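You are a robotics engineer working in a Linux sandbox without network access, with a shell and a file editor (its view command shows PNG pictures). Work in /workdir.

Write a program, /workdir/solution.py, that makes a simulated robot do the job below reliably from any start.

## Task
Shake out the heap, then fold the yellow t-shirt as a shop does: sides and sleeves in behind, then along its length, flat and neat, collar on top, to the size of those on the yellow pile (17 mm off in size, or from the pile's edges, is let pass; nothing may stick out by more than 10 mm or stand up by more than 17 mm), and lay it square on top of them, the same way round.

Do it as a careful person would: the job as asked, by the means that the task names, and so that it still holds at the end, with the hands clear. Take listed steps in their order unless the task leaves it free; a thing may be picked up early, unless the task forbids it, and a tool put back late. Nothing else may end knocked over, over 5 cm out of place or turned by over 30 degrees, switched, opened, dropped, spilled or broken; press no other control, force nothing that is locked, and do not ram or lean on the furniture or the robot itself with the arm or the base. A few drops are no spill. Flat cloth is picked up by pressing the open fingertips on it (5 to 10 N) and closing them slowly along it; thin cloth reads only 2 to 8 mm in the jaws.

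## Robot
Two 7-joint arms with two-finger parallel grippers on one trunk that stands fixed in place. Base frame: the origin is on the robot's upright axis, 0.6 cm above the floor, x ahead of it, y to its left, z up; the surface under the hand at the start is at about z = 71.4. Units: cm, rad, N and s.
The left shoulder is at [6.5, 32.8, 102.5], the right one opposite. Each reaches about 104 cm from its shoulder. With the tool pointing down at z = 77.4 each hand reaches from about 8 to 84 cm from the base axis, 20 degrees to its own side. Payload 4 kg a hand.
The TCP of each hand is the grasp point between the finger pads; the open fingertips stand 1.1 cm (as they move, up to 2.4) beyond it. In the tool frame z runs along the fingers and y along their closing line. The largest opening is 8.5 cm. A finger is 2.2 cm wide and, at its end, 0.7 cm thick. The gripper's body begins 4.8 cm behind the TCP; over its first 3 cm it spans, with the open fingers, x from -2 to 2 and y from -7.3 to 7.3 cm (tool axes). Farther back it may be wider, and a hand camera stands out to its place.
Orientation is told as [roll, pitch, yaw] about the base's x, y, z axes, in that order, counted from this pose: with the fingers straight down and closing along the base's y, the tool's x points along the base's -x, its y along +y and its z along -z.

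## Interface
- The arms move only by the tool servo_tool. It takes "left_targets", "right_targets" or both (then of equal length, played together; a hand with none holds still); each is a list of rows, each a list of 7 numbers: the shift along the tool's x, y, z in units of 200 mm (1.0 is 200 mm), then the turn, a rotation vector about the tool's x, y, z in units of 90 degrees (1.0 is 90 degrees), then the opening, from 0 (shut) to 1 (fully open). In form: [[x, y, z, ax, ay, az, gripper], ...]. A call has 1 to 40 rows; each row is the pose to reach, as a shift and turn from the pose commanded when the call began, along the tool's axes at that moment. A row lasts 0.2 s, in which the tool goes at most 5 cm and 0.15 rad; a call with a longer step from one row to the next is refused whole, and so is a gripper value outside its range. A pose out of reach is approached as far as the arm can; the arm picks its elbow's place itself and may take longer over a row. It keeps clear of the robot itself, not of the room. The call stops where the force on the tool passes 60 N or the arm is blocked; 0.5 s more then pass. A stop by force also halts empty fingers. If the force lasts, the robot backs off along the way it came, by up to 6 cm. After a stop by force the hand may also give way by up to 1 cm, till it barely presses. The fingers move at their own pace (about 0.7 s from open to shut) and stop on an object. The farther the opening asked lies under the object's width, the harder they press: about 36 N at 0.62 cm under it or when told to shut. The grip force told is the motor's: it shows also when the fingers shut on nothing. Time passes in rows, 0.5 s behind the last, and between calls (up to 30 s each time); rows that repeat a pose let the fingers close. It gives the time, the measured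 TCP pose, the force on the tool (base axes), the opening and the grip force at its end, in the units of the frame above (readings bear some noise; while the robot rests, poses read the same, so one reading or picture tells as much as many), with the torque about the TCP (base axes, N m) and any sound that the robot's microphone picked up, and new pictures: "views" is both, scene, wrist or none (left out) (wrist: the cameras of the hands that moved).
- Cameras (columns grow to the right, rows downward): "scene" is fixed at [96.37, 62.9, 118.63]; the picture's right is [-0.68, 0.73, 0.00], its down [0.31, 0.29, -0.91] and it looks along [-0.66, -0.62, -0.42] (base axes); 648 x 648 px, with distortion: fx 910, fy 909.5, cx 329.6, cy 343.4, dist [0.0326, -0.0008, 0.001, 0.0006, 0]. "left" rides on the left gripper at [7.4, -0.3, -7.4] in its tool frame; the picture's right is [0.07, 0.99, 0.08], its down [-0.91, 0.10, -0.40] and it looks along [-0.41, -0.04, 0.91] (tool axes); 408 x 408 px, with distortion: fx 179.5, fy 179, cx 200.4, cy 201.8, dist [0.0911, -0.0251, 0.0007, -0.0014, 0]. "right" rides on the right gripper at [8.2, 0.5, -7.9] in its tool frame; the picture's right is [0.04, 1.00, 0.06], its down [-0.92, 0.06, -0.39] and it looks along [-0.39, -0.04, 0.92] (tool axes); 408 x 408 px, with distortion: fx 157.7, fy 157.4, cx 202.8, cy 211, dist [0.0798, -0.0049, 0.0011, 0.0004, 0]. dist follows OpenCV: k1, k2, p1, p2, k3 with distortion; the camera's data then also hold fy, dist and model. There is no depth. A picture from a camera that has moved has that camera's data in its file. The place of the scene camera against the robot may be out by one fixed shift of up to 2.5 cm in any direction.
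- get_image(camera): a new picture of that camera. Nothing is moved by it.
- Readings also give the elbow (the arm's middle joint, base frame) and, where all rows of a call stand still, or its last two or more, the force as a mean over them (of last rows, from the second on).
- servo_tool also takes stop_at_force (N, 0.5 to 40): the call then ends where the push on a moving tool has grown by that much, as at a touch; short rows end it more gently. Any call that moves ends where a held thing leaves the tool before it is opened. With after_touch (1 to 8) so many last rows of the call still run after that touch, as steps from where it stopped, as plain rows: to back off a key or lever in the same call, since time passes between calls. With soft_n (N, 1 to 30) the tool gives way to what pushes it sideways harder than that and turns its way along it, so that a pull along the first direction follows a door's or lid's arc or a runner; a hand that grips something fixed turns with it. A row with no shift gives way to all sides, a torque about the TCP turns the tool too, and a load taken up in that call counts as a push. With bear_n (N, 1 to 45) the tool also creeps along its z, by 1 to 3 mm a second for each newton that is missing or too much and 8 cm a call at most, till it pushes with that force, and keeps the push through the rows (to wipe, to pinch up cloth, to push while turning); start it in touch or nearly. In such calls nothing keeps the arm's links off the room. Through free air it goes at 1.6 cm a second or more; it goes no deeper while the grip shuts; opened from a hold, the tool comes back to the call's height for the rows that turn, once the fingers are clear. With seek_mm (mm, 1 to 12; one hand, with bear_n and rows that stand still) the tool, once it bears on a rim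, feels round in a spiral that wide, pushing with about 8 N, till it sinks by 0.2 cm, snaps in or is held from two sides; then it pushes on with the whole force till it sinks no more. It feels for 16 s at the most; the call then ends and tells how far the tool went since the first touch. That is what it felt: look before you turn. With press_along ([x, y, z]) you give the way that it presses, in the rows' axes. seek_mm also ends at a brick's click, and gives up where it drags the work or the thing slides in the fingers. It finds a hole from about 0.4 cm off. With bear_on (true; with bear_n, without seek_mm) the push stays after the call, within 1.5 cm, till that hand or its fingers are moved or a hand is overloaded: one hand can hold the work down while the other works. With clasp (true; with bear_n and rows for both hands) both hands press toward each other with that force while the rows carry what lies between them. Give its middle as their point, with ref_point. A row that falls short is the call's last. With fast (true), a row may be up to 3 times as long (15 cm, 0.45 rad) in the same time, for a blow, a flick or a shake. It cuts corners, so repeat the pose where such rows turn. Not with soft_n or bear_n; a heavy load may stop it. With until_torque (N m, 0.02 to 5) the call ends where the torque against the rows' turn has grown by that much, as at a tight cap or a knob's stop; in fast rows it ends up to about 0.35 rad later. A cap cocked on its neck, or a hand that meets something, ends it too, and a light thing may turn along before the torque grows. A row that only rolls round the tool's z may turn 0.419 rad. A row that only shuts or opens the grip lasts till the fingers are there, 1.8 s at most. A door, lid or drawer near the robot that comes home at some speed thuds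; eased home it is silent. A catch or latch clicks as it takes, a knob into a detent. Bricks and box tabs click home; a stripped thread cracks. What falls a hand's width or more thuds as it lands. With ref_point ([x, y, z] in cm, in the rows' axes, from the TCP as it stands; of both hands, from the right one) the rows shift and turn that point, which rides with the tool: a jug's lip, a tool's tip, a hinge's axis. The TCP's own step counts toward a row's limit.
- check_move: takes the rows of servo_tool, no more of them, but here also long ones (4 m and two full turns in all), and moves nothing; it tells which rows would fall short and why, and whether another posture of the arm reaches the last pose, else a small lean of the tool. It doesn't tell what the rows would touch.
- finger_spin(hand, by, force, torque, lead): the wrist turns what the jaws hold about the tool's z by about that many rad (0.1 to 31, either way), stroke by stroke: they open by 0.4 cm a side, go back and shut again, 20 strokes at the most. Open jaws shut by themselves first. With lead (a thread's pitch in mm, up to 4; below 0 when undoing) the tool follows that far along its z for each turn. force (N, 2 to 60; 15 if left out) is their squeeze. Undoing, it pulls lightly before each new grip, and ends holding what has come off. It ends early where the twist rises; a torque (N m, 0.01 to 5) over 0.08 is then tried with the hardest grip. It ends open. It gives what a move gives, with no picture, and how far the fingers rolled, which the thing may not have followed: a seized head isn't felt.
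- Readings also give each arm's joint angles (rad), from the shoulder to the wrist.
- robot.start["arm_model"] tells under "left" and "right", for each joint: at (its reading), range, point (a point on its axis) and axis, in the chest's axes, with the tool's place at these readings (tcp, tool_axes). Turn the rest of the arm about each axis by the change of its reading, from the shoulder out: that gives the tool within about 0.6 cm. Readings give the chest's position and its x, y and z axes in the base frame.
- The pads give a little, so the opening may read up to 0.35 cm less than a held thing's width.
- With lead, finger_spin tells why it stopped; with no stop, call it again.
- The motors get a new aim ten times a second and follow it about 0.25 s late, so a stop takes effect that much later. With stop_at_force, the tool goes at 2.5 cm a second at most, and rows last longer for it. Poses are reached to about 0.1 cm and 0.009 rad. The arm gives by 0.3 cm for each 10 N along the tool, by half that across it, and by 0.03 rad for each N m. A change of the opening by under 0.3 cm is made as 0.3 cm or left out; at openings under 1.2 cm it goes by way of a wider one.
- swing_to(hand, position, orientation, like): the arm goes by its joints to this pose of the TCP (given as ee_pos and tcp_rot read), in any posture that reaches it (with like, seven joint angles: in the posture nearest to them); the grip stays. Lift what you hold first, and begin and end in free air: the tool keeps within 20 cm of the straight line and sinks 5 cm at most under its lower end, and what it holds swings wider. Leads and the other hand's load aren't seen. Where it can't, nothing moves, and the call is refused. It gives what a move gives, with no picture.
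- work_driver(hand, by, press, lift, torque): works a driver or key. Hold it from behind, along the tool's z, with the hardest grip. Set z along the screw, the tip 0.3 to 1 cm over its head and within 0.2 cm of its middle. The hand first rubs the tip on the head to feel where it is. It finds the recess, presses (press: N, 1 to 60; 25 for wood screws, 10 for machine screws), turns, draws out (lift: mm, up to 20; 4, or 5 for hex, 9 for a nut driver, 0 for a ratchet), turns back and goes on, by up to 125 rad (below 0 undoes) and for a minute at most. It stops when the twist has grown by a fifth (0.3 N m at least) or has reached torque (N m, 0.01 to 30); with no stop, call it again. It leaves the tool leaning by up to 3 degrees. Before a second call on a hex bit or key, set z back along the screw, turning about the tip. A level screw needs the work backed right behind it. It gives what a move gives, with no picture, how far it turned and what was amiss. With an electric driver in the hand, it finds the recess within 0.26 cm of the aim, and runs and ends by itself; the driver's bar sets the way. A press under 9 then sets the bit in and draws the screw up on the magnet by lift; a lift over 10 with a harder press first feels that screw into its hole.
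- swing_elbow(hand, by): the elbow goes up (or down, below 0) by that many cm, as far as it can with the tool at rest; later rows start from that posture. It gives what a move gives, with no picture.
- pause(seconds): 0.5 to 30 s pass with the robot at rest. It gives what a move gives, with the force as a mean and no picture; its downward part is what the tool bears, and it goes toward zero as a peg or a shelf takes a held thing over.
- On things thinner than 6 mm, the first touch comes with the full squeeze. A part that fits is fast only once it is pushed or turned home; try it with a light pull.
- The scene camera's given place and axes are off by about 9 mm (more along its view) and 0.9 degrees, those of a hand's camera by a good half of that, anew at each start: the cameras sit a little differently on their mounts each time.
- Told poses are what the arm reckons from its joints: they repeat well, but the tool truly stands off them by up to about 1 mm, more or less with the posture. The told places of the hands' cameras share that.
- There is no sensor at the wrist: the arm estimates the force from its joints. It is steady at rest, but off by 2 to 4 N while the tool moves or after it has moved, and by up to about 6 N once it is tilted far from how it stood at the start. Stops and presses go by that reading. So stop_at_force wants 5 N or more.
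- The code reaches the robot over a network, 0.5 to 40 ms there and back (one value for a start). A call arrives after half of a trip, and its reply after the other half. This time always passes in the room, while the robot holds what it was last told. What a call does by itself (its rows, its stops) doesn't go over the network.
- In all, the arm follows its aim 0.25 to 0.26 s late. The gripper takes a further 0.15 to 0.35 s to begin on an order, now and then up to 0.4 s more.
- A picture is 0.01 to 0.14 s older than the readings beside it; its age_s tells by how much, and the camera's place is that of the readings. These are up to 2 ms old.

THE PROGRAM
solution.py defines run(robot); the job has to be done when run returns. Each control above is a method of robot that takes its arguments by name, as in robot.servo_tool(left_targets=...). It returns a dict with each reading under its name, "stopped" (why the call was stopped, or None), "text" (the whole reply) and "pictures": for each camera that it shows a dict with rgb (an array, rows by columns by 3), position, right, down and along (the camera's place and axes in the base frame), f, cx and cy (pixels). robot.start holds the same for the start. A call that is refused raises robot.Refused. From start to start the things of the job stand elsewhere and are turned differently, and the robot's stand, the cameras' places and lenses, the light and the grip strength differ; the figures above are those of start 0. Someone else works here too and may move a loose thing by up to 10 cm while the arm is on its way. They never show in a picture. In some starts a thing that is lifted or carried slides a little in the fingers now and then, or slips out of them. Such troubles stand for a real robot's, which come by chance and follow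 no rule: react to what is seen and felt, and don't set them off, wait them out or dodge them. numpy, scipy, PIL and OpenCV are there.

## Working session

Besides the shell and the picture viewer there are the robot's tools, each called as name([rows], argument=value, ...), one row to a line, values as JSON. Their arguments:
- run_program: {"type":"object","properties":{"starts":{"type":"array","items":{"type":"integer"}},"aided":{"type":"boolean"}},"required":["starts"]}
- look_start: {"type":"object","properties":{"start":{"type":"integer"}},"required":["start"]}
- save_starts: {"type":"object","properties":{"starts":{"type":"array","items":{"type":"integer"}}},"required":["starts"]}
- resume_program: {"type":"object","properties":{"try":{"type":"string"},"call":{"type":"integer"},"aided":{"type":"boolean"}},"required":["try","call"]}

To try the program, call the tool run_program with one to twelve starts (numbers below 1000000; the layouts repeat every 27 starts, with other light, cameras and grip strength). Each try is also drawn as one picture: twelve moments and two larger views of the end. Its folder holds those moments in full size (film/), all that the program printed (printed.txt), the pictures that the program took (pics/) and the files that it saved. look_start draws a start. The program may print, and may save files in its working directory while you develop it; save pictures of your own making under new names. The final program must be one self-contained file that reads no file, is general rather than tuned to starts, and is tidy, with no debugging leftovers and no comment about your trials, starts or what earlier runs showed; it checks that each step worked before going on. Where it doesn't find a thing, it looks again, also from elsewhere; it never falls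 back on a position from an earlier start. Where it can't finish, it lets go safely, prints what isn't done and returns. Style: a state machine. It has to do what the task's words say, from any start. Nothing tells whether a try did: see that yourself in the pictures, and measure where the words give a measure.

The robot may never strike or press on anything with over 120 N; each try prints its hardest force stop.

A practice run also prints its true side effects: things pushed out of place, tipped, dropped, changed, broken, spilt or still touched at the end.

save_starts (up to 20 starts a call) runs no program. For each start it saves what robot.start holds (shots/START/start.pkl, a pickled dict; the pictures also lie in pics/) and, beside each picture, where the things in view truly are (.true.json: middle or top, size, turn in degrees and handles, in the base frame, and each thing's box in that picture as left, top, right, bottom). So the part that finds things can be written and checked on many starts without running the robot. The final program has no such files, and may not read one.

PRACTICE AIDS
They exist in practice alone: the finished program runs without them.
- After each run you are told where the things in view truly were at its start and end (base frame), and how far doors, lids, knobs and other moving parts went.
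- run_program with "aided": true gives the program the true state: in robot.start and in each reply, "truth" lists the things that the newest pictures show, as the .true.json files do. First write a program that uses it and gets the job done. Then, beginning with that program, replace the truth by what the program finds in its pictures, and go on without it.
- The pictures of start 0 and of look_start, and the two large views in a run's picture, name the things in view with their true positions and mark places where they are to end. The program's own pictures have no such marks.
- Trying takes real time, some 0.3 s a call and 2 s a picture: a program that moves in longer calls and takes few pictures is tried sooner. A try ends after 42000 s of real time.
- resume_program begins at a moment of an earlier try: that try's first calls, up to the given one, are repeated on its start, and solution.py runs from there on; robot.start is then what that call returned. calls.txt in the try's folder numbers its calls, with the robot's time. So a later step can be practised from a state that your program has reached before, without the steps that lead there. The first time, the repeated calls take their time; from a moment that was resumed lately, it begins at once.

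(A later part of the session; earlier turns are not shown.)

```bash
cd /workdir && cat src/n_hands.py src/m_bench.py
```

```text
# ---------------------------------------------------------------- handling cloth

# Where the inner fingertip comes down, the way from there into the cloth, the opening,
# how much the closing direction matters, and how thick the cloth lies there.
Grip = namedtuple("Grip", "xy inward gap strict thick")

# Where a held point goes and how high over the table, how far the cloth has been turned
# by then, how far it has been turned over (0.5 while it hangs), and how the fingers lean.
Stop = namedtuple("Stop", "xy height turn over lean", defaults=(0.0, 0.5, (0.0, 0.0)))

LEANS = [np.arange(*limits) for limits in ((0, 0.24, 0.05), (0.25, 0.69, 0.05), (0.7, 1.06, 0.05), (-0.25, -0.64, -0.05))]
MOST_TURN = 2.7
APPROACH = 7.0           # the height from which two hands come down to a pinch


class Hands(Bench):
    """Plans and plays pinches, and the ways that the pinched cloth is carried."""

    def body_height(self, hand, p):
        middles, radii = self.arm[hand].balls(p)
        return (middles[2:12, 2] - radii[2:12]).min() - self.z

    def crowding(self, hand, p, height):
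        """How far the hand's body reaches into other things, if these are that high."""
        middles, radii = (part[2:12] for part in self.arm[hand].balls(p))
        over = np.maximum(middles[:, 2] - self.z - height, 0)
        aside = np.maximum(self.off_things(middles[:, :2]), 0)
        return max(0.0, (radii - np.hypot(over, aside)).max())

    def pinches(self, hand, grip, floor=0.0):
        """(cost, open pose, shut pose) of the ways to take a grip, cheapest first."""
        arm, found = self.arm[hand], []
        bearing = arm.bearing(grip.xy)
        for off, side in product(np.radians(np.arange(-75, 76, 15)), (1, -1)):
            closing = heading(angle_of(grip.inward) + off)
            turn = wrap(angle_of(closing) + side * np.pi / 2 - bearing)
            for leans in LEANS if abs(turn) < MOST_TURN else ():
                for lean in leans:
                    tilt = lean * heading(bearing + turn) + grip.thick / grip.gap * closing
                    p = pose(grip.xy - closing * grip.gap / 2, self.z + floor + np.sin(abs(lean)), bearing + turn,
                             tilt, grip.gap)
                    if arm.reaches(p) and arm.reaches(changed(p, 3)):
                        p = set_down(p, self.z + floor)
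                        found.append((grip.strict * off ** 2 + lean ** 2 + 0.02 * turn ** 2,
                                      p, changed(p, gap=0.0, shift=closing * grip.gap / 2)))
                        break
        if not floor:
            found = [(cost + 0.03 * self.crowding(hand, p, 10.0), p, shut) for cost, p, shut in found
                     if self.off_things(fingertips(p)[:, :2]).min() > 0.3 and self.table.edge.into(p[:2])[0] > 0.3
                     and self.crowding(hand, p, 4.6) < 0.3 and self.body_height(hand, p) > 0]
        return sorted(found, key=lambda f: f[0])

    def holding(self, hand, stop, yaw, lean):
        """A pose in reach that holds cloth at the stop, or None."""
        arm = self.arm[hand]
        if abs(yaw - arm.bearing(stop.xy)) > MOST_TURN:
            return None
        p = arm.leaning(pose(stop.xy, self.z + stop.height, yaw, lean + stop.lean), 1.6)
        if p is None or not arm.reaches(p):
            return None
        p = changed(set_down(changed(p, gap=1.5), p[Z]), gap=0.0)
        return p if self.body_height(hand, p) > min(stop.height - 1.0, 5.0) else None

    def dodging(self, hand, stop, beside, spread):
        """The lean that takes a wrist away from the other arm, whose hand is at the stop beside."""
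        shoulder = self.arm[other(hand)].shoulder[:2]
        line = Frame(shoulder, angle_of(beside.xy - shoulder))
        along, aside = line.into(stop.xy) - line.into(beside.xy)
        if along > 0:
            return unit(beside.xy - stop.xy) * np.clip(0.035 * (spread - np.hypot(along, aside)), 0, 0.7)
        lean = np.clip(0.035 * (spread - SIDE[hand] * aside), 0, 0.9)
        return lean * unit(-SIDE[hand] * line.left - along / 15 * heading(self.arm[hand].bearing(stop.xy)))

    def carries(self, hand, pinches, course, dodges, toward, most):
        """(cost, poses, balls) of the best ways to carry a pinch along the course.

        As far as it can, the hand turns and leans with the cloth between its pads, so that this is
        bent but not wrung; `toward` points from the held edge into the cloth.
        """
        cloth, trials = Frame((0, 0), angle_of(toward)), []
        for cost, p, shut in pinches:
            closing, lean = unit(cloth.into((shut - p)[:2])), cloth.into(p[LEAN_X:GAP])
            twist, slant = -2 * angle_of(closing), angle_of(closing) + lean @ across(closing)
            for turned, leant in ((1, 1), (1, 0.5), (1, 0), (0.7, 0), (0.35, 0), (0, 0))[:6 if abs(twist) > 0.6 else 3]:
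                hanging = leant * np.sign(slant) * np.clip(abs(slant) - 0.3, 0, 0.9)
                wrung = 0.25 * (twist * (1 - turned)) ** 2 + 0.4 * (slant - hanging) ** 2
                trials.append((cost + wrung + 0.03 * (twist * turned) ** 2, p, shut, twist * turned, leant * lean, hanging))
        found = []
        for cost, p, shut, twist, lying, hanging in sorted(trials, key=lambda t: t[0]):
            path = [p, shut]
            for stop, dodge in zip(course, dodges):
                flat = 1 - 2 * stop.over
                lean = Frame((0, 0), cloth.angle + stop.turn).out(lying * (flat, abs(flat)) + (0, (1 - abs(flat)) * hanging))
                lean += unit(dodge) * max(0, unit(dodge) @ (dodge - lean))
                path.append(self.holding(hand, stop, p[YAW] + stop.turn + stop.over * twist, lean))
                if path[-1] is None:
                    break
            else:
                halfway = [(a + b) / 2 for a, b in zip(path[1:], path[2:])]
                over = self.raised(hand, p, self.z + APPROACH)
                found.append((cost, path, [self.arm[hand].balls(q) for q in path + halfway + [over]]))
                if len(found) == most:
                    break
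        return found

    def plan(self, grips, courses, toward, hands=None):
        """The poses, from the pinch on, of the hands that best take these grips along their courses; or None."""
        orders = [hands] if hands else list(permutations(HANDS, len(grips)))
        pinches = {(h, k): self.pinches(h, grips[k]) for order in orders for k, h in enumerate(order)}
        for spread in (20, 27, 34, 42) if len(grips) > 1 else (0,):
            options = []
            for order in orders:
                ways = []
                for k, h in enumerate(order):
                    leans = [self.dodging(h, *stops, spread) for stops in zip(courses[k], courses[-1 - k])]
                    ways.append(self.carries(h, pinches[h, k], courses[k], leans, toward, 50 if spread else 1))
                far = sum(np.linalg.norm(g.xy - self.arm[h].shoulder[:2]) for g, h in zip(grips, order))
                options += [(sum(w[0] for w in choice) + 0.002 * far, order, choice) for choice in product(*ways)]
            for cost, order, choice in sorted(options, key=lambda o: o[0]):
                if not spread or all(room_between(*balls) > 1.5 for balls in zip(choice[0][2], choice[1][2])):
                    print('PLAN %.2f' % cost, spread, *[(h, w[1][0][:6], w[1][:5][-1][3:6], w[1][-1][3:6]) for h, w in zip(order, choice)])  #DEV
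                    self.cost = cost, spread  #DEV
                    return {h: w[1] for h, w in zip(order, choice)}
        return None

    def grip_at(self, tip, inward, bite, strict=0.6, thick=0.13, giving_way=None):
        """A grip on a corner or edge; deeper in, or along the way given, where other things leave no room."""
        gap = bite + 1.2
        for moved in np.arange(0.0, 6.0, 0.5):
            xy = tip + bite * inward + moved * (inward if giving_way is None else giving_way)
            if self.off_things(xy - (gap + 0.7) * inward)[0] > 1.0 \
                    and self.table.edge.into(xy - gap / 2 * inward)[0] > 0.5:
                break
        return Grip(xy, inward, gap, strict, thick)

    def pinch(self, paths, park=True):
        """Takes the cloth at the start of each path; a hand that misses tries again farther in."""
        idle = {h: self.parked(h, self.centre) for h in HANDS if park and h not in paths}
        self.travel({**idle, **{h: path[0] for h, path in paths.items()}}, APPROACH if len(paths) > 1 else SAFE)
        ways = {h: unit((path[1] - path[0])[:2]) for h, path in paths.items()}
        missing = list(paths)
        for deeper in (0.0, 0.7, 1.5):
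            self.nip({h: changed(paths[h][0], gap=paths[h][0][GAP] + deeper, shift=deeper / 2 * ways[h])
                      for h in missing}, ways)
            snap(self)  #DEV
            missing = [h for h in paths if self.opening(h) < (0.18 if deeper < 1 else 0.1)]
            if not missing:
                return
            print('MISSED', missing)  #DEV
            self.let_go(*missing, gap=2.0)
            self.go({h: changed(self.at[h], 2.0) for h in missing})
        raise Trouble("a pinch took no cloth")

    def nip(self, poses, ways):
        """Presses the open fingertips on the cloth, and shuts the outer finger along it against the inner one."""
        above, shutting = {}, {}
        for h, p in poses.items():
            along = tool_frame(p)[1][:, 2]
            above[h] = changed(p, 0.2 - 0.6 * along[2], shift=-0.6 * along[:2])
        self.carry({h: changed(p, 3.0) for h, p in above.items()}, {"step": 1.1, **above}, empty=True)
        self.play({h: [p] * 5 for h, p in above.items()}, bear_n=8)
        for h, p in poses.items():
            sink = np.clip(self.at[h][Z] - p[Z] - 0.1, 0, 0.2)
            shutting[h] = [changed(self.at[h], -sink, gap * p[GAP], moved * p[GAP] * ways[h])
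                           for gap, moved in ((0.8, 0.0), (0.6, 0.12), (0.45, 0.27), (0.33, 0.4), (0.0, 0.4))]
            shutting[h].append(changed(shutting[h][-1], 1.0))
        self.play(shutting)

    def holds(self, hand):
        return self.at[hand][GAP] == 0 and self.opening(hand) > 0.06

    def carry(self, *stations, step=4.6, empty=False):
        """Goes through the stations, and checks that the hands got there with what they hold."""
        arrived = self.go(*stations, step=step)
        if not empty and not all(self.holds(h) for h in HANDS if h in stations[-1]):
            raise Trouble("the cloth slipped out of a hand")
        off = max(np.linalg.norm(self.at[h][:3] - stations[-1][h][:3]) for h in HANDS if h in stations[-1])
        if not arrived and off > 1.5:
            raise Trouble("a hand didn't get to its place")

    def follow(self, paths, first=0, last=None, step=4.6):
        """Carries the pinched cloth through these stops of its course."""
        stations = [dict(zip(paths, poses)) for poses in zip(*paths.values())][2:]
        self.carry(*stations[first:last], step=step)
        snap(self)  #DEV

    def let_go(self, *hands, gap=4.5):
        self.play({h: [changed(self.at[h], gap=gap)] for h in hands})

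    def wipe_off(self, ways, length=2.0, gap=2.5):
        """Opens a little and strokes the pinched cloth flat, each hand along its way."""
        self.let_go(*ways, gap=gap)
        ends = {h: self.raised(h, changed(self.at[h], shift=length * way), self.at[h][Z]) for h, way in ways.items()}
        self.go({"step": 1.0, **ends}, {"step": 2.0, **{h: self.raised(h, p, p[Z] + 4) for h, p in ends.items()}})
        snap(self)  #DEV

    def carrying(self, hand, xy, height, yaw=None, lean=(0.0, 0.0)):
        """A pose in reach that holds cloth high over a place."""
        arm = self.arm[hand]
        bearing = arm.bearing(xy)
        turn = 0.0 if yaw is None else np.clip(yaw - bearing, -2.5, 2.5)
        p = arm.leaning(pose(xy, self.z + height, bearing + turn, lean), 1.6)
        if p is None:
            raise Trouble("a place is out of reach")
        return p

    def carrying_pair(self, frame, width, height, yaws):
        """Poses that hold cloth left and right of a frame, with the wrists spread as far as the arms need."""
        for spread in np.arange(0.0, 0.81, 0.05):
            poses = {h: self.carrying(h, frame.out((0, SIDE[h] * width / 2)), height, yaws[h],
                                      -SIDE[h] * spread * frame.left) for h in HANDS}
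            if self.clearance(poses) > 2.5:
                return poses
        raise Trouble("the arms are in each other's way")

    def shake(self, *hands, by=9.0):
        """Two quick strokes down and up, unless a joint would have to swing far for them."""
        ends = [[self.arm[h].joints(changed(self.at[h], dz)) for dz in (-1, -by)] for h in hands]
        if all(a is not None and b is not None and np.abs(a - b)[::2].max() < 0.5 for a, b in ends):
            self.play({h: [changed(self.at[h], dz) for dz in (-by, 0, -by, 0, 0)] for h in hands}, fast=True)
        else: print('NOSHAKE', ends)  #DEV


# ---------------------------------------------------------------- working at the table

PILE_HEIGHT = 3.6        # of the top shirt's print over the table, until both are measured
PILE_BOUNDS = np.array([24.5, 20.5])
SAFE = 16.0              # the height at which empty hands pass over everything on the table
SIDE = {"left": 1.0, "right": -1.0}


class Bench(Motion):
    """The robot at its table, and what it has found there."""

    def __init__(self, robot):
        super().__init__(robot)
        self.eye = {h: Eye() for h in HANDS}
        self.z = 71.8
        self.pile_z = self.z + PILE_HEIGHT
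        self.pile = self.table = None
        self.centre = None
        self.sightings = []

    def picture(self, hand):
        view = View(self.robot.get_image(camera=hand)["pictures"][hand], self.eye[hand], self.axes(hand))
        view.eye.outer_slope = view.outer_slope()
        return view

    def off_things(self, xy):
        """How far these places lie from the other things, with a margin round the pile."""
        beyond = np.abs(self.pile.into(xy)) - PILE_BOUNDS / 2
        off_pile = np.linalg.norm(np.maximum(beyond, 0), axis=-1) + np.minimum(beyond.max(-1), 0)
        return np.minimum(self.table.off_things(xy), off_pile)

    def follow_pile(self, view, least):
        """Tells whether the view shows the pile, and takes its place from there if that differs by so much."""
        for spots in find_prints(view, self.pile.origin, 56, self.pile_z):
            off = np.linalg.norm(self.pile.out(PRINT_SPOTS) - spots, axis=1).max()
            if off < 15:
                if off > least:
                    print('PILE MOVED', off)  #DEV
                    self.pile = Frame.matching(PRINT_SPOTS, spots)
                return True
        return False

    def parked(self, hand, busy):
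        """Where a hand waits while the other works at the given place."""
        arm = self.arm[hand]
        bearing = SIDE[hand] * np.clip(SIDE[hand] * arm.bearing(busy) + 0.95, -0.2, 1.15)
        return pose(arm.shoulder[:2] + 42 * heading(bearing), self.z + 32, bearing, gap=self.at[hand][GAP])

    def travel(self, goals, least=SAFE):
        """Takes empty hands to their goals or over them, as high as the arms leave each other room for."""
        def lifted(poses, lowest):
            for height in np.linspace(SAFE, lowest, 4):
                high = {h: self.raised(h, p, max(p[Z], self.z + height)) for h, p in poses.items()}
                if self.clearance(high) > 2:
                    break
            return high

        low = lifted({h: self.at[h] for h in goals if self.at[h][Z] < self.z + SAFE - 1}, 7.0)
        over = lifted(goals, least)
        stations = ([low] if low else []) + self.in_turn({**self.at, **low}, over)
        if not self.go(*stations, step=9):
            for h, p in over.items():
                if np.abs(self.at[h] - p)[:GAP].max() > 0.5:
                    self.swing(h, p)

    def in_turn(self, start, goals):
        """Stations to the goals: both hands at once, or one after the other where that leaves more room."""
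        def room(stations):
            least, now = 6.0, start
            for station in stations:
                goal = {**now, **station}
                for t in (0.25, 0.5, 0.75, 1.0):
                    least = min(least, self.clearance({h: now[h] + t * (goal[h] - now[h]) for h in HANDS}))
                now = goal
            return least

        singly = [{h: p} for h, p in goals.items()]
        return max([[goals], singly, singly[::-1]], key=room)

    def raised(self, hand, p, z):
        q = changed(p, z - p[Z])
        leant = self.arm[hand].leaning(q)
        return q if leant is None else leant

    def watch(self, hand, xy, z, distance, turn=0.0, aside=(0.0, 0.0), park=True):
        """A picture of a place from above, or None where the hand can't get there."""
        p = self.arm[hand].watching(np.r_[xy, z], distance, turn, aside)
        if p is None or p[Z] < self.z + 13:
            return None
        goals = {hand: p, other(hand): self.parked(other(hand), xy)} if park else {hand: p}
        if self.clearance(goals) < 3:
            return None
        self.travel(goals)
        for h in goals:
            if abs(self.reading[h + "_joint angles"][1] - self.arm[h].joints(goals[h])[1]) > 0.55:
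                print('POSTURE', h, self.reading[h + "_joint angles"])  #DEV
                with suppress(self.robot.Refused):
                    self.swing(h, goals[h])
        self.rest()
        return self.picture(hand)

    def overlook(self, hand, xy, span, turn=0.0, park=True, aside=0.0):
        """A picture that takes in so much of the table round a place, or None."""
        outer = self.eye[hand].outer_slope
        return self.watch(hand, xy, self.z, span / (outer + INNER_SLOPE), turn, ((outer - INNER_SLOPE) / 2, aside), park)

    def nearer_hand(self, xy):
        return min(HANDS, key=lambda h: np.linalg.norm(self.arm[h].shoulder[:2] - xy))

    def look_round(self):
        """Finds the pile and the heap roughly."""
        for h in sorted(HANDS, key=lambda h: -SIDE[h] * self.at[h][Y]):
            self.swing(h, pose((42, 36 * SIDE[h]), self.z + 36, 0.0, gap=FULL_OPENING))
        views = []
        for hand, xy in (("left", (60, 20)), ("right", (60, -20)), ("right", (60, 10)), ("left", (60, -10)),
                         ("right", (48, -52)), ("left", (48, 52))):
            views.append(self.watch(hand, np.array(xy, float), self.z, 52))
            if views[-1] is None:
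                views.pop()
                continue
            for spots in find_prints(views[-1], xy, 100, self.pile_z):
                self.pile = self.pile or Frame.matching(PRINT_SPOTS, spots)
            if self.pile and len(views) > 1:
                for view in views:
                    learn_colours(view, self.pile, self.pile_z)
                self.centre = find_heap(views, self.pile, self.z)
                if self.centre is not None:
                    return
        raise Trouble("the heap and the pile weren't both found")

    def calibrate_cameras(self):
        """Looks at the pile's print from all sides, which fixes the cameras' mounts and the pile's place."""
        sightings = []
        for farther in (0, 5, -3):
            for hand in HANDS:
                for distance, turn, aside in ((30, 0, (0, 0)), (34, 1.2, (0, 0.3)), (42, 2.4, (0.1, -0.2)),
                                              (34, -1.2, (0, -0.3)), (29, -2.4, (0, 0))):
                    view = self.watch(hand, self.pile.origin, self.pile_z, distance + farther, turn, aside)
                    for spots in find_prints(view, self.pile.origin, 60, self.pile_z) if view else []:
                        self.pile = Frame.matching(PRINT_SPOTS, spots)
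                        learn_colours(view, self.pile, self.pile_z)
                        sightings = [s for s in sightings if np.abs(s.spots - spots).max() < 4]
                        sightings.append(Sighting(view, spots, view.pixels(np.c_[spots, [self.pile_z] * 3])))
            fit = calibrate(sightings, self.pile_z) if len(sightings) >= 6 else None
            if fit:
                self.pile, self.pile_z = Frame.matching(PRINT_SPOTS, fit[0]), fit[1]
                self.z, self.sightings = self.pile_z - PILE_HEIGHT, sightings
                return
            sightings = sightings[-3:]
        raise Trouble("the pile couldn't be measured")

    def map_table(self):
        views = [self.overlook(h, self.centre + farther * unit(self.centre), 58)
                 for h, farther in (("right", 5), ("right", -10), ("left", 5))]
        views = [v for v in views if v]
        heap = find_heap(views, self.pile, self.z)
        if heap is None:
            raise Trouble("the heap wasn't found again")
        self.table = table = Table(views, heap, self.z)
        grid = table.grid
        reach = np.max([np.linalg.norm(grid.points - self.arm[h].shoulder[:2], axis=2) for h in HANDS], 0)
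        merit = np.minimum(table.room, 23) - 0.1 * reach
        self.centre = grid.points.reshape(-1, 2)[np.argmax(merit)].astype(float)
        return heap

    def touch_table(self, heap):
        """Feels the table's height beside the heap."""
        grid = self.table.grid
        room = np.minimum(self.table.room, np.linalg.norm(grid.points - heap, axis=2) - 13)
        merit = np.minimum(room, 9) - 0.05 * np.linalg.norm(grid.points - 0.7 * self.centre, axis=2)
        xy = grid.points.reshape(-1, 2)[np.argmax(merit)].astype(float)
        hand = self.nearer_hand(xy)
        p = self.raised(hand, pose(xy, 0, self.arm[hand].bearing(xy), gap=1.5), self.z + 1.0)
        self.travel({hand: p, other(hand): self.parked(other(hand), xy)})
        self.go({hand: changed(p, 2)}, {hand: p, "step": 0.7})
        self.play({hand: [p] * 10}, bear_n=9)
        felt = fingertips(self.measured(hand))[:, 2].min()
        self.go({hand: changed(p, 6)})
        if abs(felt - self.z) < 1.0:
            self.z = felt
            fit = calibrate(self.sightings, self.pile_z, felt + PILE_HEIGHT)
            if fit:
                self.pile, self.pile_z = Frame.matching(PRINT_SPOTS, fit[0]), fit[1]
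```

```bash
cd /workdir && cat src/a_motion.py src/c_shirt.py
```

```text
from collections import namedtuple
from contextlib import suppress
from itertools import combinations, permutations, product

import numpy as np
import cv2
from scipy import ndimage, optimize
from scipy.spatial.transform import Rotation

HANDS = ("left", "right")
FULL_OPENING = 8.5
TIP = 2.4                # shut fingertips beyond the TCP
CAMERA = np.array([8.0, 0.0, -7.8])      # roughly where a hand carries its camera
JOINT_MARGINS = np.array([0.1] * 6 + [0.35])
X, Y, Z, YAW, LEAN_X, LEAN_Y, GAP = range(7)


class Trouble(Exception):
    """A step could not be done."""


def unit(v):
    v = np.asarray(v, float)
    return v / max(np.linalg.norm(v), 1e-9)


def heading(angle):
    return np.array([np.cos(angle), np.sin(angle)])


def angle_of(v):
    return float(np.arctan2(v[1], v[0]))


def across(v):
    """The plane vector v turned a quarter turn to the left."""
    return np.array([-v[1], v[0]])


def wrap(angle):
    return (angle + np.pi) % (2 * np.pi) - np.pi


def rectangle(length, width):
    return np.array([[1, 1], [1, -1], [-1, -1], [-1, 1]]) * [length / 2, width / 2]


def other(hand):
    return "right" if hand == "left" else "left"


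def pose(xy, z, yaw, lean=(0.0, 0.0), gap=0.0):
    """Place of the shut fingertips, bearing of the camera's side, lean of the fingers, opening."""
    return np.array([xy[0], xy[1], z, yaw, lean[0], lean[1], gap], float)


def changed(p, dz=0.0, gap=None, shift=(0.0, 0.0)):
    q = p.copy()
    q[:3] += (shift[0], shift[1], dz)
    if gap is not None:
        q[GAP] = gap
    return q


def lean_matrix(lean):
    return cv2.Rodrigues(np.array([lean[1], -lean[0], 0.0]))[0]


def tool_frame(p):
    """TCP and tool axes (columns) of a pose."""
    c, s = heading(p[YAW])
    axes = lean_matrix(p[LEAN_X:GAP]) @ np.array([[c, s, 0], [s, -c, 0], [0, 0, -1]])
    return p[:3] - TIP * axes[:, 2], axes


def fingertips(p):
    """The outer corners of both fingertips, which draw back as they open."""
    drawn_back = 5.69 - np.sqrt(5.715 ** 2 - (p[GAP] / 2 - 0.55) ** 2)
    return p[:3] + np.c_[rectangle(2.2, p[GAP] + 1.4), [-drawn_back] * 4] @ tool_frame(p)[1].T


def set_down(p, z):
    """The pose moved up or down till its lowest fingertip is at the level z."""
    return changed(p, z - fingertips(p)[:, 2].min())


class Arm:
    """What one arm reaches with its elbow up."""

    def __init__(self, model, chest):
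        points = np.array(model["point"]) + chest
        self.shoulder = np.array([points[0, 0], points[0, 1], points[1, 2]])
        self.upper = np.linalg.norm(points[3] - points[1])
        self.fore = np.linalg.norm(points[5] - points[3])
        self.hand = np.linalg.norm(np.array(model["tcp"]) + chest - points[5])
        self.sense = np.sign(model["axis"][0][2])
        self.limits = np.array(model["range"])[:, 1]

    def bearing(self, xy):
        return angle_of(np.asarray(xy[:2]) - self.shoulder[:2])

    def wrist(self, p):
        """Where the wrist is, from the shoulder."""
        tcp, axes = tool_frame(p)
        return tcp - self.hand * axes[:, 2] - self.shoulder

    def joints(self, p):
        """Joint angles for a pose, or None where the wrist is too far or too near."""
        wrist, axes = self.wrist(p), tool_frame(p)[1]
        a, b, d = self.upper, self.fore, np.linalg.norm(wrist)
        if not 27.0 < d < a + b - 1.2:
            return None
        swing = angle_of(wrist)
        elbow = np.pi - np.arccos((a * a + b * b - d * d) / (2 * a * b))
        lift = np.arccos(wrist[2] / d) - np.arccos((a * a + d * d - b * b) / (2 * a * d))
        (cs, ss), (cp, sp) = heading(swing), heading(lift + elbow)
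        forearm = np.array([[cs * cp, -ss, cs * sp], [ss * cp, cs, ss * sp], [-sp, 0, cp]])
        m = forearm.T @ axes * [-1, -1, 1]
        roll, bend = np.arctan2(m[1, 2], m[0, 2]), np.arccos(np.clip(m[2, 2], -1, 1))
        spin = np.arctan2(m[2, 1], -m[2, 0])
        if abs(roll) > 2.0:
            roll, bend, spin = wrap(roll + np.pi), -bend, spin + np.pi
        spin = swing - p[YAW] + wrap(spin - swing + p[YAW])
        return np.array([self.sense * swing, lift, 0.0, elbow, -self.sense * roll, bend, -self.sense * spin])

    def reaches(self, p, joints=7):
        q = self.joints(p)
        return q is not None and bool(np.all((np.abs(q) < self.limits - JOINT_MARGINS)[:joints]))

    def leaning(self, p, most=1.3):
        """The pose with the least further lean along the arm that is in reach, or None."""
        out = heading(self.bearing(p)) * (1 if np.linalg.norm(self.wrist(p)) > 33 else -1)
        for extra in np.arange(0.0, most + 1e-6, 0.05):
            q = p.copy()
            q[LEAN_X:GAP] += extra * out
            if self.reaches(q, joints=6):
                return q
        return None

    def watching(self, target, distance, turn=0.0, aside=(0.0, 0.0)):
        """A pose whose camera has the target at that distance, clear of the fingers; or None."""
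        bearing = self.bearing(target)
        offset = CAMERA + [aside[0] * distance, aside[1] * distance, distance - TIP]
        for lean in np.arange(0.0, 1.3, 0.05):
            p = pose((0, 0), 0, bearing + turn, lean * heading(bearing), FULL_OPENING)
            p[:3] = target - tool_frame(p)[1] @ offset
            if self.reaches(p):
                return p
        return None

    def balls(self, p):
        """Middles and radii of balls that cover the hand and the arm."""
        tcp, axes = tool_frame(p)
        finger, knuckle = 0.6 + p[GAP] / 2, 3.6 + p[GAP] / 4
        local = np.array([[0, finger, 0, 1.8], [0, -finger, 0, 1.8], [0, knuckle, -6, 2.4], [0, -knuckle, -6, 2.4],
                          [*CAMERA, 3.0], [6, 0, -16, 4.5], [-4, 0, -10, 3.5]]
                         + [[0, 0, z, 5.0] for z in (-11, -16, -21, -26, -31)])
        wrist = tcp - self.hand * axes[:, 2]
        span = np.linalg.norm(wrist - self.shoulder)
        along = (wrist - self.shoulder) / span
        foot = (self.upper ** 2 - self.fore ** 2 + span ** 2) / (2 * span)
        rise = np.sqrt(max(self.upper ** 2 - foot ** 2, 0))
        elbow = self.shoulder + foot * along + rise * unit(np.array([0, 0, 1]) - along[2] * along)
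        shares = np.linspace(0.2, 1, 5)
        limbs = [end + np.outer(shares, elbow - end) for end in (wrist, self.shoulder)]
        column = self.shoulder - np.outer([0, 7, 14, 21], [0, 0, 1])
        return (np.vstack([tcp + local[:, :3] @ axes.T, *limbs, column]),
                np.r_[local[:, 3], np.tile(5 + 0.17 * rise * shares, 2), [5.5] * 4])


def room_between(first, second):
    """The least distance between two sets of balls."""
    (a, ra), (b, rb) = first, second
    return float((np.linalg.norm(a[:, None] - b, axis=2) - ra[:, None] - rb).min())


class Motion:
    """Plays paths of poses on the two hands."""

    def __init__(self, robot):
        self.robot = robot
        self.reading = robot.start
        chest = np.array(robot.start["chest position"])
        self.arm = {h: Arm(robot.start["arm_model"][h], chest) for h in HANDS}
        self.at = {}
        for h in HANDS:
            self.at[h] = self.measured(h)

    def measured(self, hand):
        axes = self.axes(hand)
        tip = np.array(self.reading[hand + "_ee_pos"]) + TIP * axes[:, 2]
        lean = unit(axes[:2, 2]) * np.arccos(np.clip(-axes[2, 2], -1, 1))
        bearing = self.arm[hand].bearing(tip)
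        yaw = bearing + wrap(angle_of(lean_matrix(lean).T @ axes[:, 0]) - bearing)
        return pose(tip, tip[2], yaw, lean, min(self.opening(hand), FULL_OPENING))

    def axes(self, hand):
        return Rotation.from_euler("xyz", self.reading[hand + "_tcp_rot"]).as_matrix() * [-1, 1, -1]

    def opening(self, hand):
        return float(self.reading[hand + "_opening"])

    def force(self, hand):
        return np.array(self.reading[hand + "_contact_force"])

    def note(self, reply):
        """Keeps a reply; tells whether the hands stand where they were sent."""
        self.reading = reply
        arrived = True
        for h in HANDS:
            real = self.measured(h)
            off = np.linalg.norm(real[:3] - self.at[h][:3]) > 0.9
            off = off or np.abs(tool_frame(real)[1] - tool_frame(self.at[h])[1]).max() > 0.05
            if off:
                self.at[h] = changed(real, gap=self.at[h][GAP])
                arrived = False
        return arrived and not reply["stopped"]

    def clearance(self, poses):
        """The least distance between the two arms at these poses."""
        return room_between(*(self.arm[h].balls(poses.get(h, self.at[h])) for h in HANDS))

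    def rows(self, hand, poses):
        origin, frame = tool_frame(self.at[hand])
        rows = []
        for p in poses:
            tcp, axes = tool_frame(p)
            turn = Rotation.from_matrix(frame.T @ axes).as_rotvec() / (np.pi / 2)
            row = [*(frame.T @ (tcp - origin) / 20.0), *turn, np.clip(p[GAP] / FULL_OPENING, 0, 1)]
            rows.append([float(v) for v in row])
        return rows

    def play(self, paths, **options):
        """One row for each pose of the paths; tells whether all were done."""
        count = len(next(iter(paths.values())))
        for first in range(0, count, 40):
            part = {h: path[first:first + 40] for h, path in paths.items()}
            reply = self.robot.servo_tool(**{h + "_targets": self.rows(h, part[h]) for h in part}, **options)
            for h in part:
                self.at[h] = part[h][-1].copy()
            done = self.note(reply)
            if reply["stopped"] or "bear_n" in options or "out of reach" in reply["text"]:
                for h in part:
                    self.at[h] = changed(self.measured(h), gap=part[h][-1][GAP])
            if not done:
                return False
        return True

    def between(self, stations, step=4.6, turn=0.14):
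        """Paths through the stations (each a dict of poses by hand) in rows of at most that step and turn."""
        hands = [h for h in HANDS if any(h in s for s in stations)]
        last = {h: self.at[h] for h in hands}
        paths = {h: [] for h in hands}
        for station in stations:
            goal = {h: station.get(h, last[h]) for h in hands}
            count = 1
            for h in hands:
                d = goal[h] - last[h]
                spin = abs(d[YAW]) + np.linalg.norm(d[LEAN_X:GAP])
                way = np.linalg.norm(d[:3]) + TIP * np.linalg.norm(d[LEAN_X:GAP])
                count = max(count, int(np.ceil(max(way / station.get("step", step), spin / turn) - 1e-6)))
            for h in hands:
                paths[h] += [last[h] + (goal[h] - last[h]) * k / count for k in range(1, count + 1)]
            last = goal
        return paths

    def go(self, *stations, step=4.6, **options):
        if step > 5.0:
            return self.play(self.between(stations, step, 0.03 * step), fast=True, **options)
        return self.play(self.between(stations, step), **options)

    def swing(self, hand, p):
        """Goes to a pose by the joints, into the posture with the elbow up."""
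        tcp, axes = tool_frame(p)
        angles = Rotation.from_matrix(axes * [-1, 1, -1]).as_euler("xyz")
        self.reading = self.robot.swing_to(hand=hand, position=tcp.tolist(), orientation=angles.tolist(),
                                           like=self.arm[hand].joints(p).tolist())
        self.at[hand] = changed(self.measured(hand), gap=self.at[hand][GAP])

    def rest(self, seconds=0.5):
        self.note(self.robot.pause(seconds=seconds))


# ---------------------------------------------------------------- the shirt's shape

# Its frame has the origin at the hem's middle and the collar ahead.
HEM, ARMPIT, CUFF, SLEEVE, SHOULDER, COLLAR, NECK = HALF_SHIRT = np.array(
    [[0, 15.85], [25.8, 15.85], [25.0, 20.2], [32.6, 24.5], [40.0, 13.4], [43.5, 5.2], [42.4, 2.0]])
MIRROR = np.array([1, -1])
HEM_CORNERS = np.array([HEM, HEM * MIRROR])
SHIRT = np.r_[HALF_SHIRT, HALF_SHIRT[::-1] * MIRROR]


def dotted(polygon, spacing):
    """Evenly spaced points round a closed polygon."""
    ring = np.r_[polygon, polygon[:1]]
    way = np.r_[0, np.cumsum(np.linalg.norm(np.diff(ring, axis=0), axis=1))]
    marks = np.linspace(0, way[-1], int(way[-1] / spacing), endpoint=False)
    return np.c_[np.interp(marks, way, ring[:, 0]), np.interp(marks, way, ring[:, 1])]


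RIM = dotted(SHIRT, 0.7)
LOWER_RIM = RIM[RIM[:, 0] < 19]
BODY_RIM = RIM[(np.abs(RIM[:, 1]) < 16) & (RIM[:, 0] > 4)]
CREASE = np.array([[0.0, 8.4], [40.0, 9.1]])        # narrower below, so that the hem stays hidden


class Blot:
    """The cloth's silhouette on the table, with what shows of its print and of the print's dark wheels."""

    def __init__(self, grid, mask, inked, wheels):
        self.grid, self.mask, self.inked, self.wheels = grid, mask, inked, wheels
        self.depth = grid.depth(mask)
        self.outline = grid.outline(mask)
        self.middle, self.area = grid.middle(mask), grid.area(mask)

    def inside(self, xy):
        return self.grid.read(self.depth, xy).astype(float)

    def fit(self, rim, guess):
        """The frame near the guess that lays the most of these rim points on the outline."""
        x = np.r_[guess.origin, guess.angle]
        for scale in (1.5, 0.3):
            x = optimize.least_squares(lambda x: self.inside(Frame(x, x[2]).out(rim)), x, loss="cauchy",
                                       f_scale=scale, jac=lambda x: self.slopes(rim, x), max_nfev=30).x
        return Frame(x, x[2])

    def slopes(self, rim, x):
        xy = Frame(x, x[2]).out(rim)
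        gx, gy = ((self.inside(xy + d) - self.inside(xy - d)) / 0.8 for d in 0.4 * np.eye(2))
        return np.c_[gx, gy, gy * (xy[:, 0] - x[0]) - gx * (xy[:, 1] - x[1])]

    def agreement(self, rim, frame, within=1.0):
        return float(np.mean(np.abs(self.inside(frame.out(rim))) < within))

    def flank(self, frame, line):
        """The ends of a line that runs along the frame, moved sideways onto the outline."""
        x, y = frame.into(self.outline).T
        on = (x > line[0, 0] + 3) & (x < line[1, 0] - 3) & (y * line[0, 1] > 0)
        return np.c_[line[:, 0], np.polyval(np.polyfit(x[on], y[on], 1), line[:, 0])]

    def excess(self, frame, length, width):
        """How far the cloth reaches beyond a rectangle round the frame's origin."""
        return float((np.abs(frame.into(self.outline)) - (length / 2, width / 2)).max())

    def inward(self, xy):
        """The way from a point of the outline into the cloth."""
        near = self.mask & (np.linalg.norm(self.grid.points - xy.astype(np.float32), axis=2) < 3.5)
        return unit(self.grid.middle(near) - xy)

    def tips(self, widest):
        """Corners of the outline with at most that angle, sharpest first."""
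        disc = cv2.getStructuringElement(cv2.MORPH_ELLIPSE, (int(7 / self.grid.cell) | 1,) * 2).astype(np.float32)
        cover = cv2.filter2D(self.mask.astype(np.float32), -1, disc / disc.sum())
        angles = 2 * np.pi * self.grid.read(cover, self.outline)
        found = []
        for xy in self.outline[np.argsort(angles)][:np.count_nonzero(angles < widest)]:
            if all(np.linalg.norm(xy - tip) > 5 for tip in found):
                found.append(xy)
        return found

    def bend(self, a, b):
        """How far the outline strays from the straight line between two of its points."""
        return np.abs(self.inside(np.linspace(a, b, 30)[3:-2])).max()

    def farthest(self, way, near, within):
        """The point of the outline near a place that lies farthest along a way."""
        off = np.linalg.norm(self.outline - near, axis=1)
        points = self.outline[off <= max(within, off.min())]
        return points[np.argmax(points @ way)]

    def as_flat(self):
        """The frame of the flat shirt that fits best."""
        frames = [self.fit(RIM, Frame(self.middle - 22 * heading(a), a)) for a in np.radians(np.arange(0, 360, 30))]
        return max(frames, key=lambda f: self.agreement(RIM, f))

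    def hem(self):
        """(agreement, frame) of the best place for the shirt's lower part."""
        frames = [self.as_flat()] if self.area > 1250 else []
        for a, b in permutations(self.tips(2.4), 2):
            frame = Frame((a + b) / 2, angle_of(a - b) - np.pi / 2)
            if 26 < np.linalg.norm(a - b) < 36 and abs(self.inside(frame.origin)[0]) < 2.5 \
                    and self.inside(frame.out((6, 0)))[0] > 3:
                frames.append(self.fit(LOWER_RIM, frame))
        return max([(0.0, None)] + [(self.agreement(LOWER_RIM, f, 1.3), f) for f in frames], key=lambda f: f[0])

    def corner(self, frame, local):
        """(tip, way inward) of the square corner near a place of the frame, whose middle line runs through the cloth."""
        outward = unit(np.sign(local - frame.into(self.middle) * [1, 0]) @ np.array([frame.ahead, frame.left]))
        near = frame.out(local)
        points = self.outline[np.argsort(np.linalg.norm(self.outline - near, axis=1))[:int(7 / self.grid.cell)]]
        reach = points @ outward
        tip = points[reach > reach.max() - 0.5].mean(0)
        return tip + (reach.max() - tip @ outward) * outward, -outward

    def box(self, angle):
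        """(frame on the middle, length, width) of a nearly rectangular silhouette that lies about that way."""
        for _ in range(3):
            frame = Frame(self.middle, angle)
            x, y = frame.into(self.outline).T
            flank = (x > x.min() + 0.15 * np.ptp(x)) & (x < x.max() - 0.15 * np.ptp(x))
            left, right = (np.polyfit(x[flank & side], y[flank & side], 1) for side in (y > 0, y < 0))
            slope, offset = (left + right) / 2
            angle += np.arctan(slope)
        return Frame(frame.out(((x.min() + x.max()) / 2, offset)), angle), np.ptp(x), left[1] - right[1]
```

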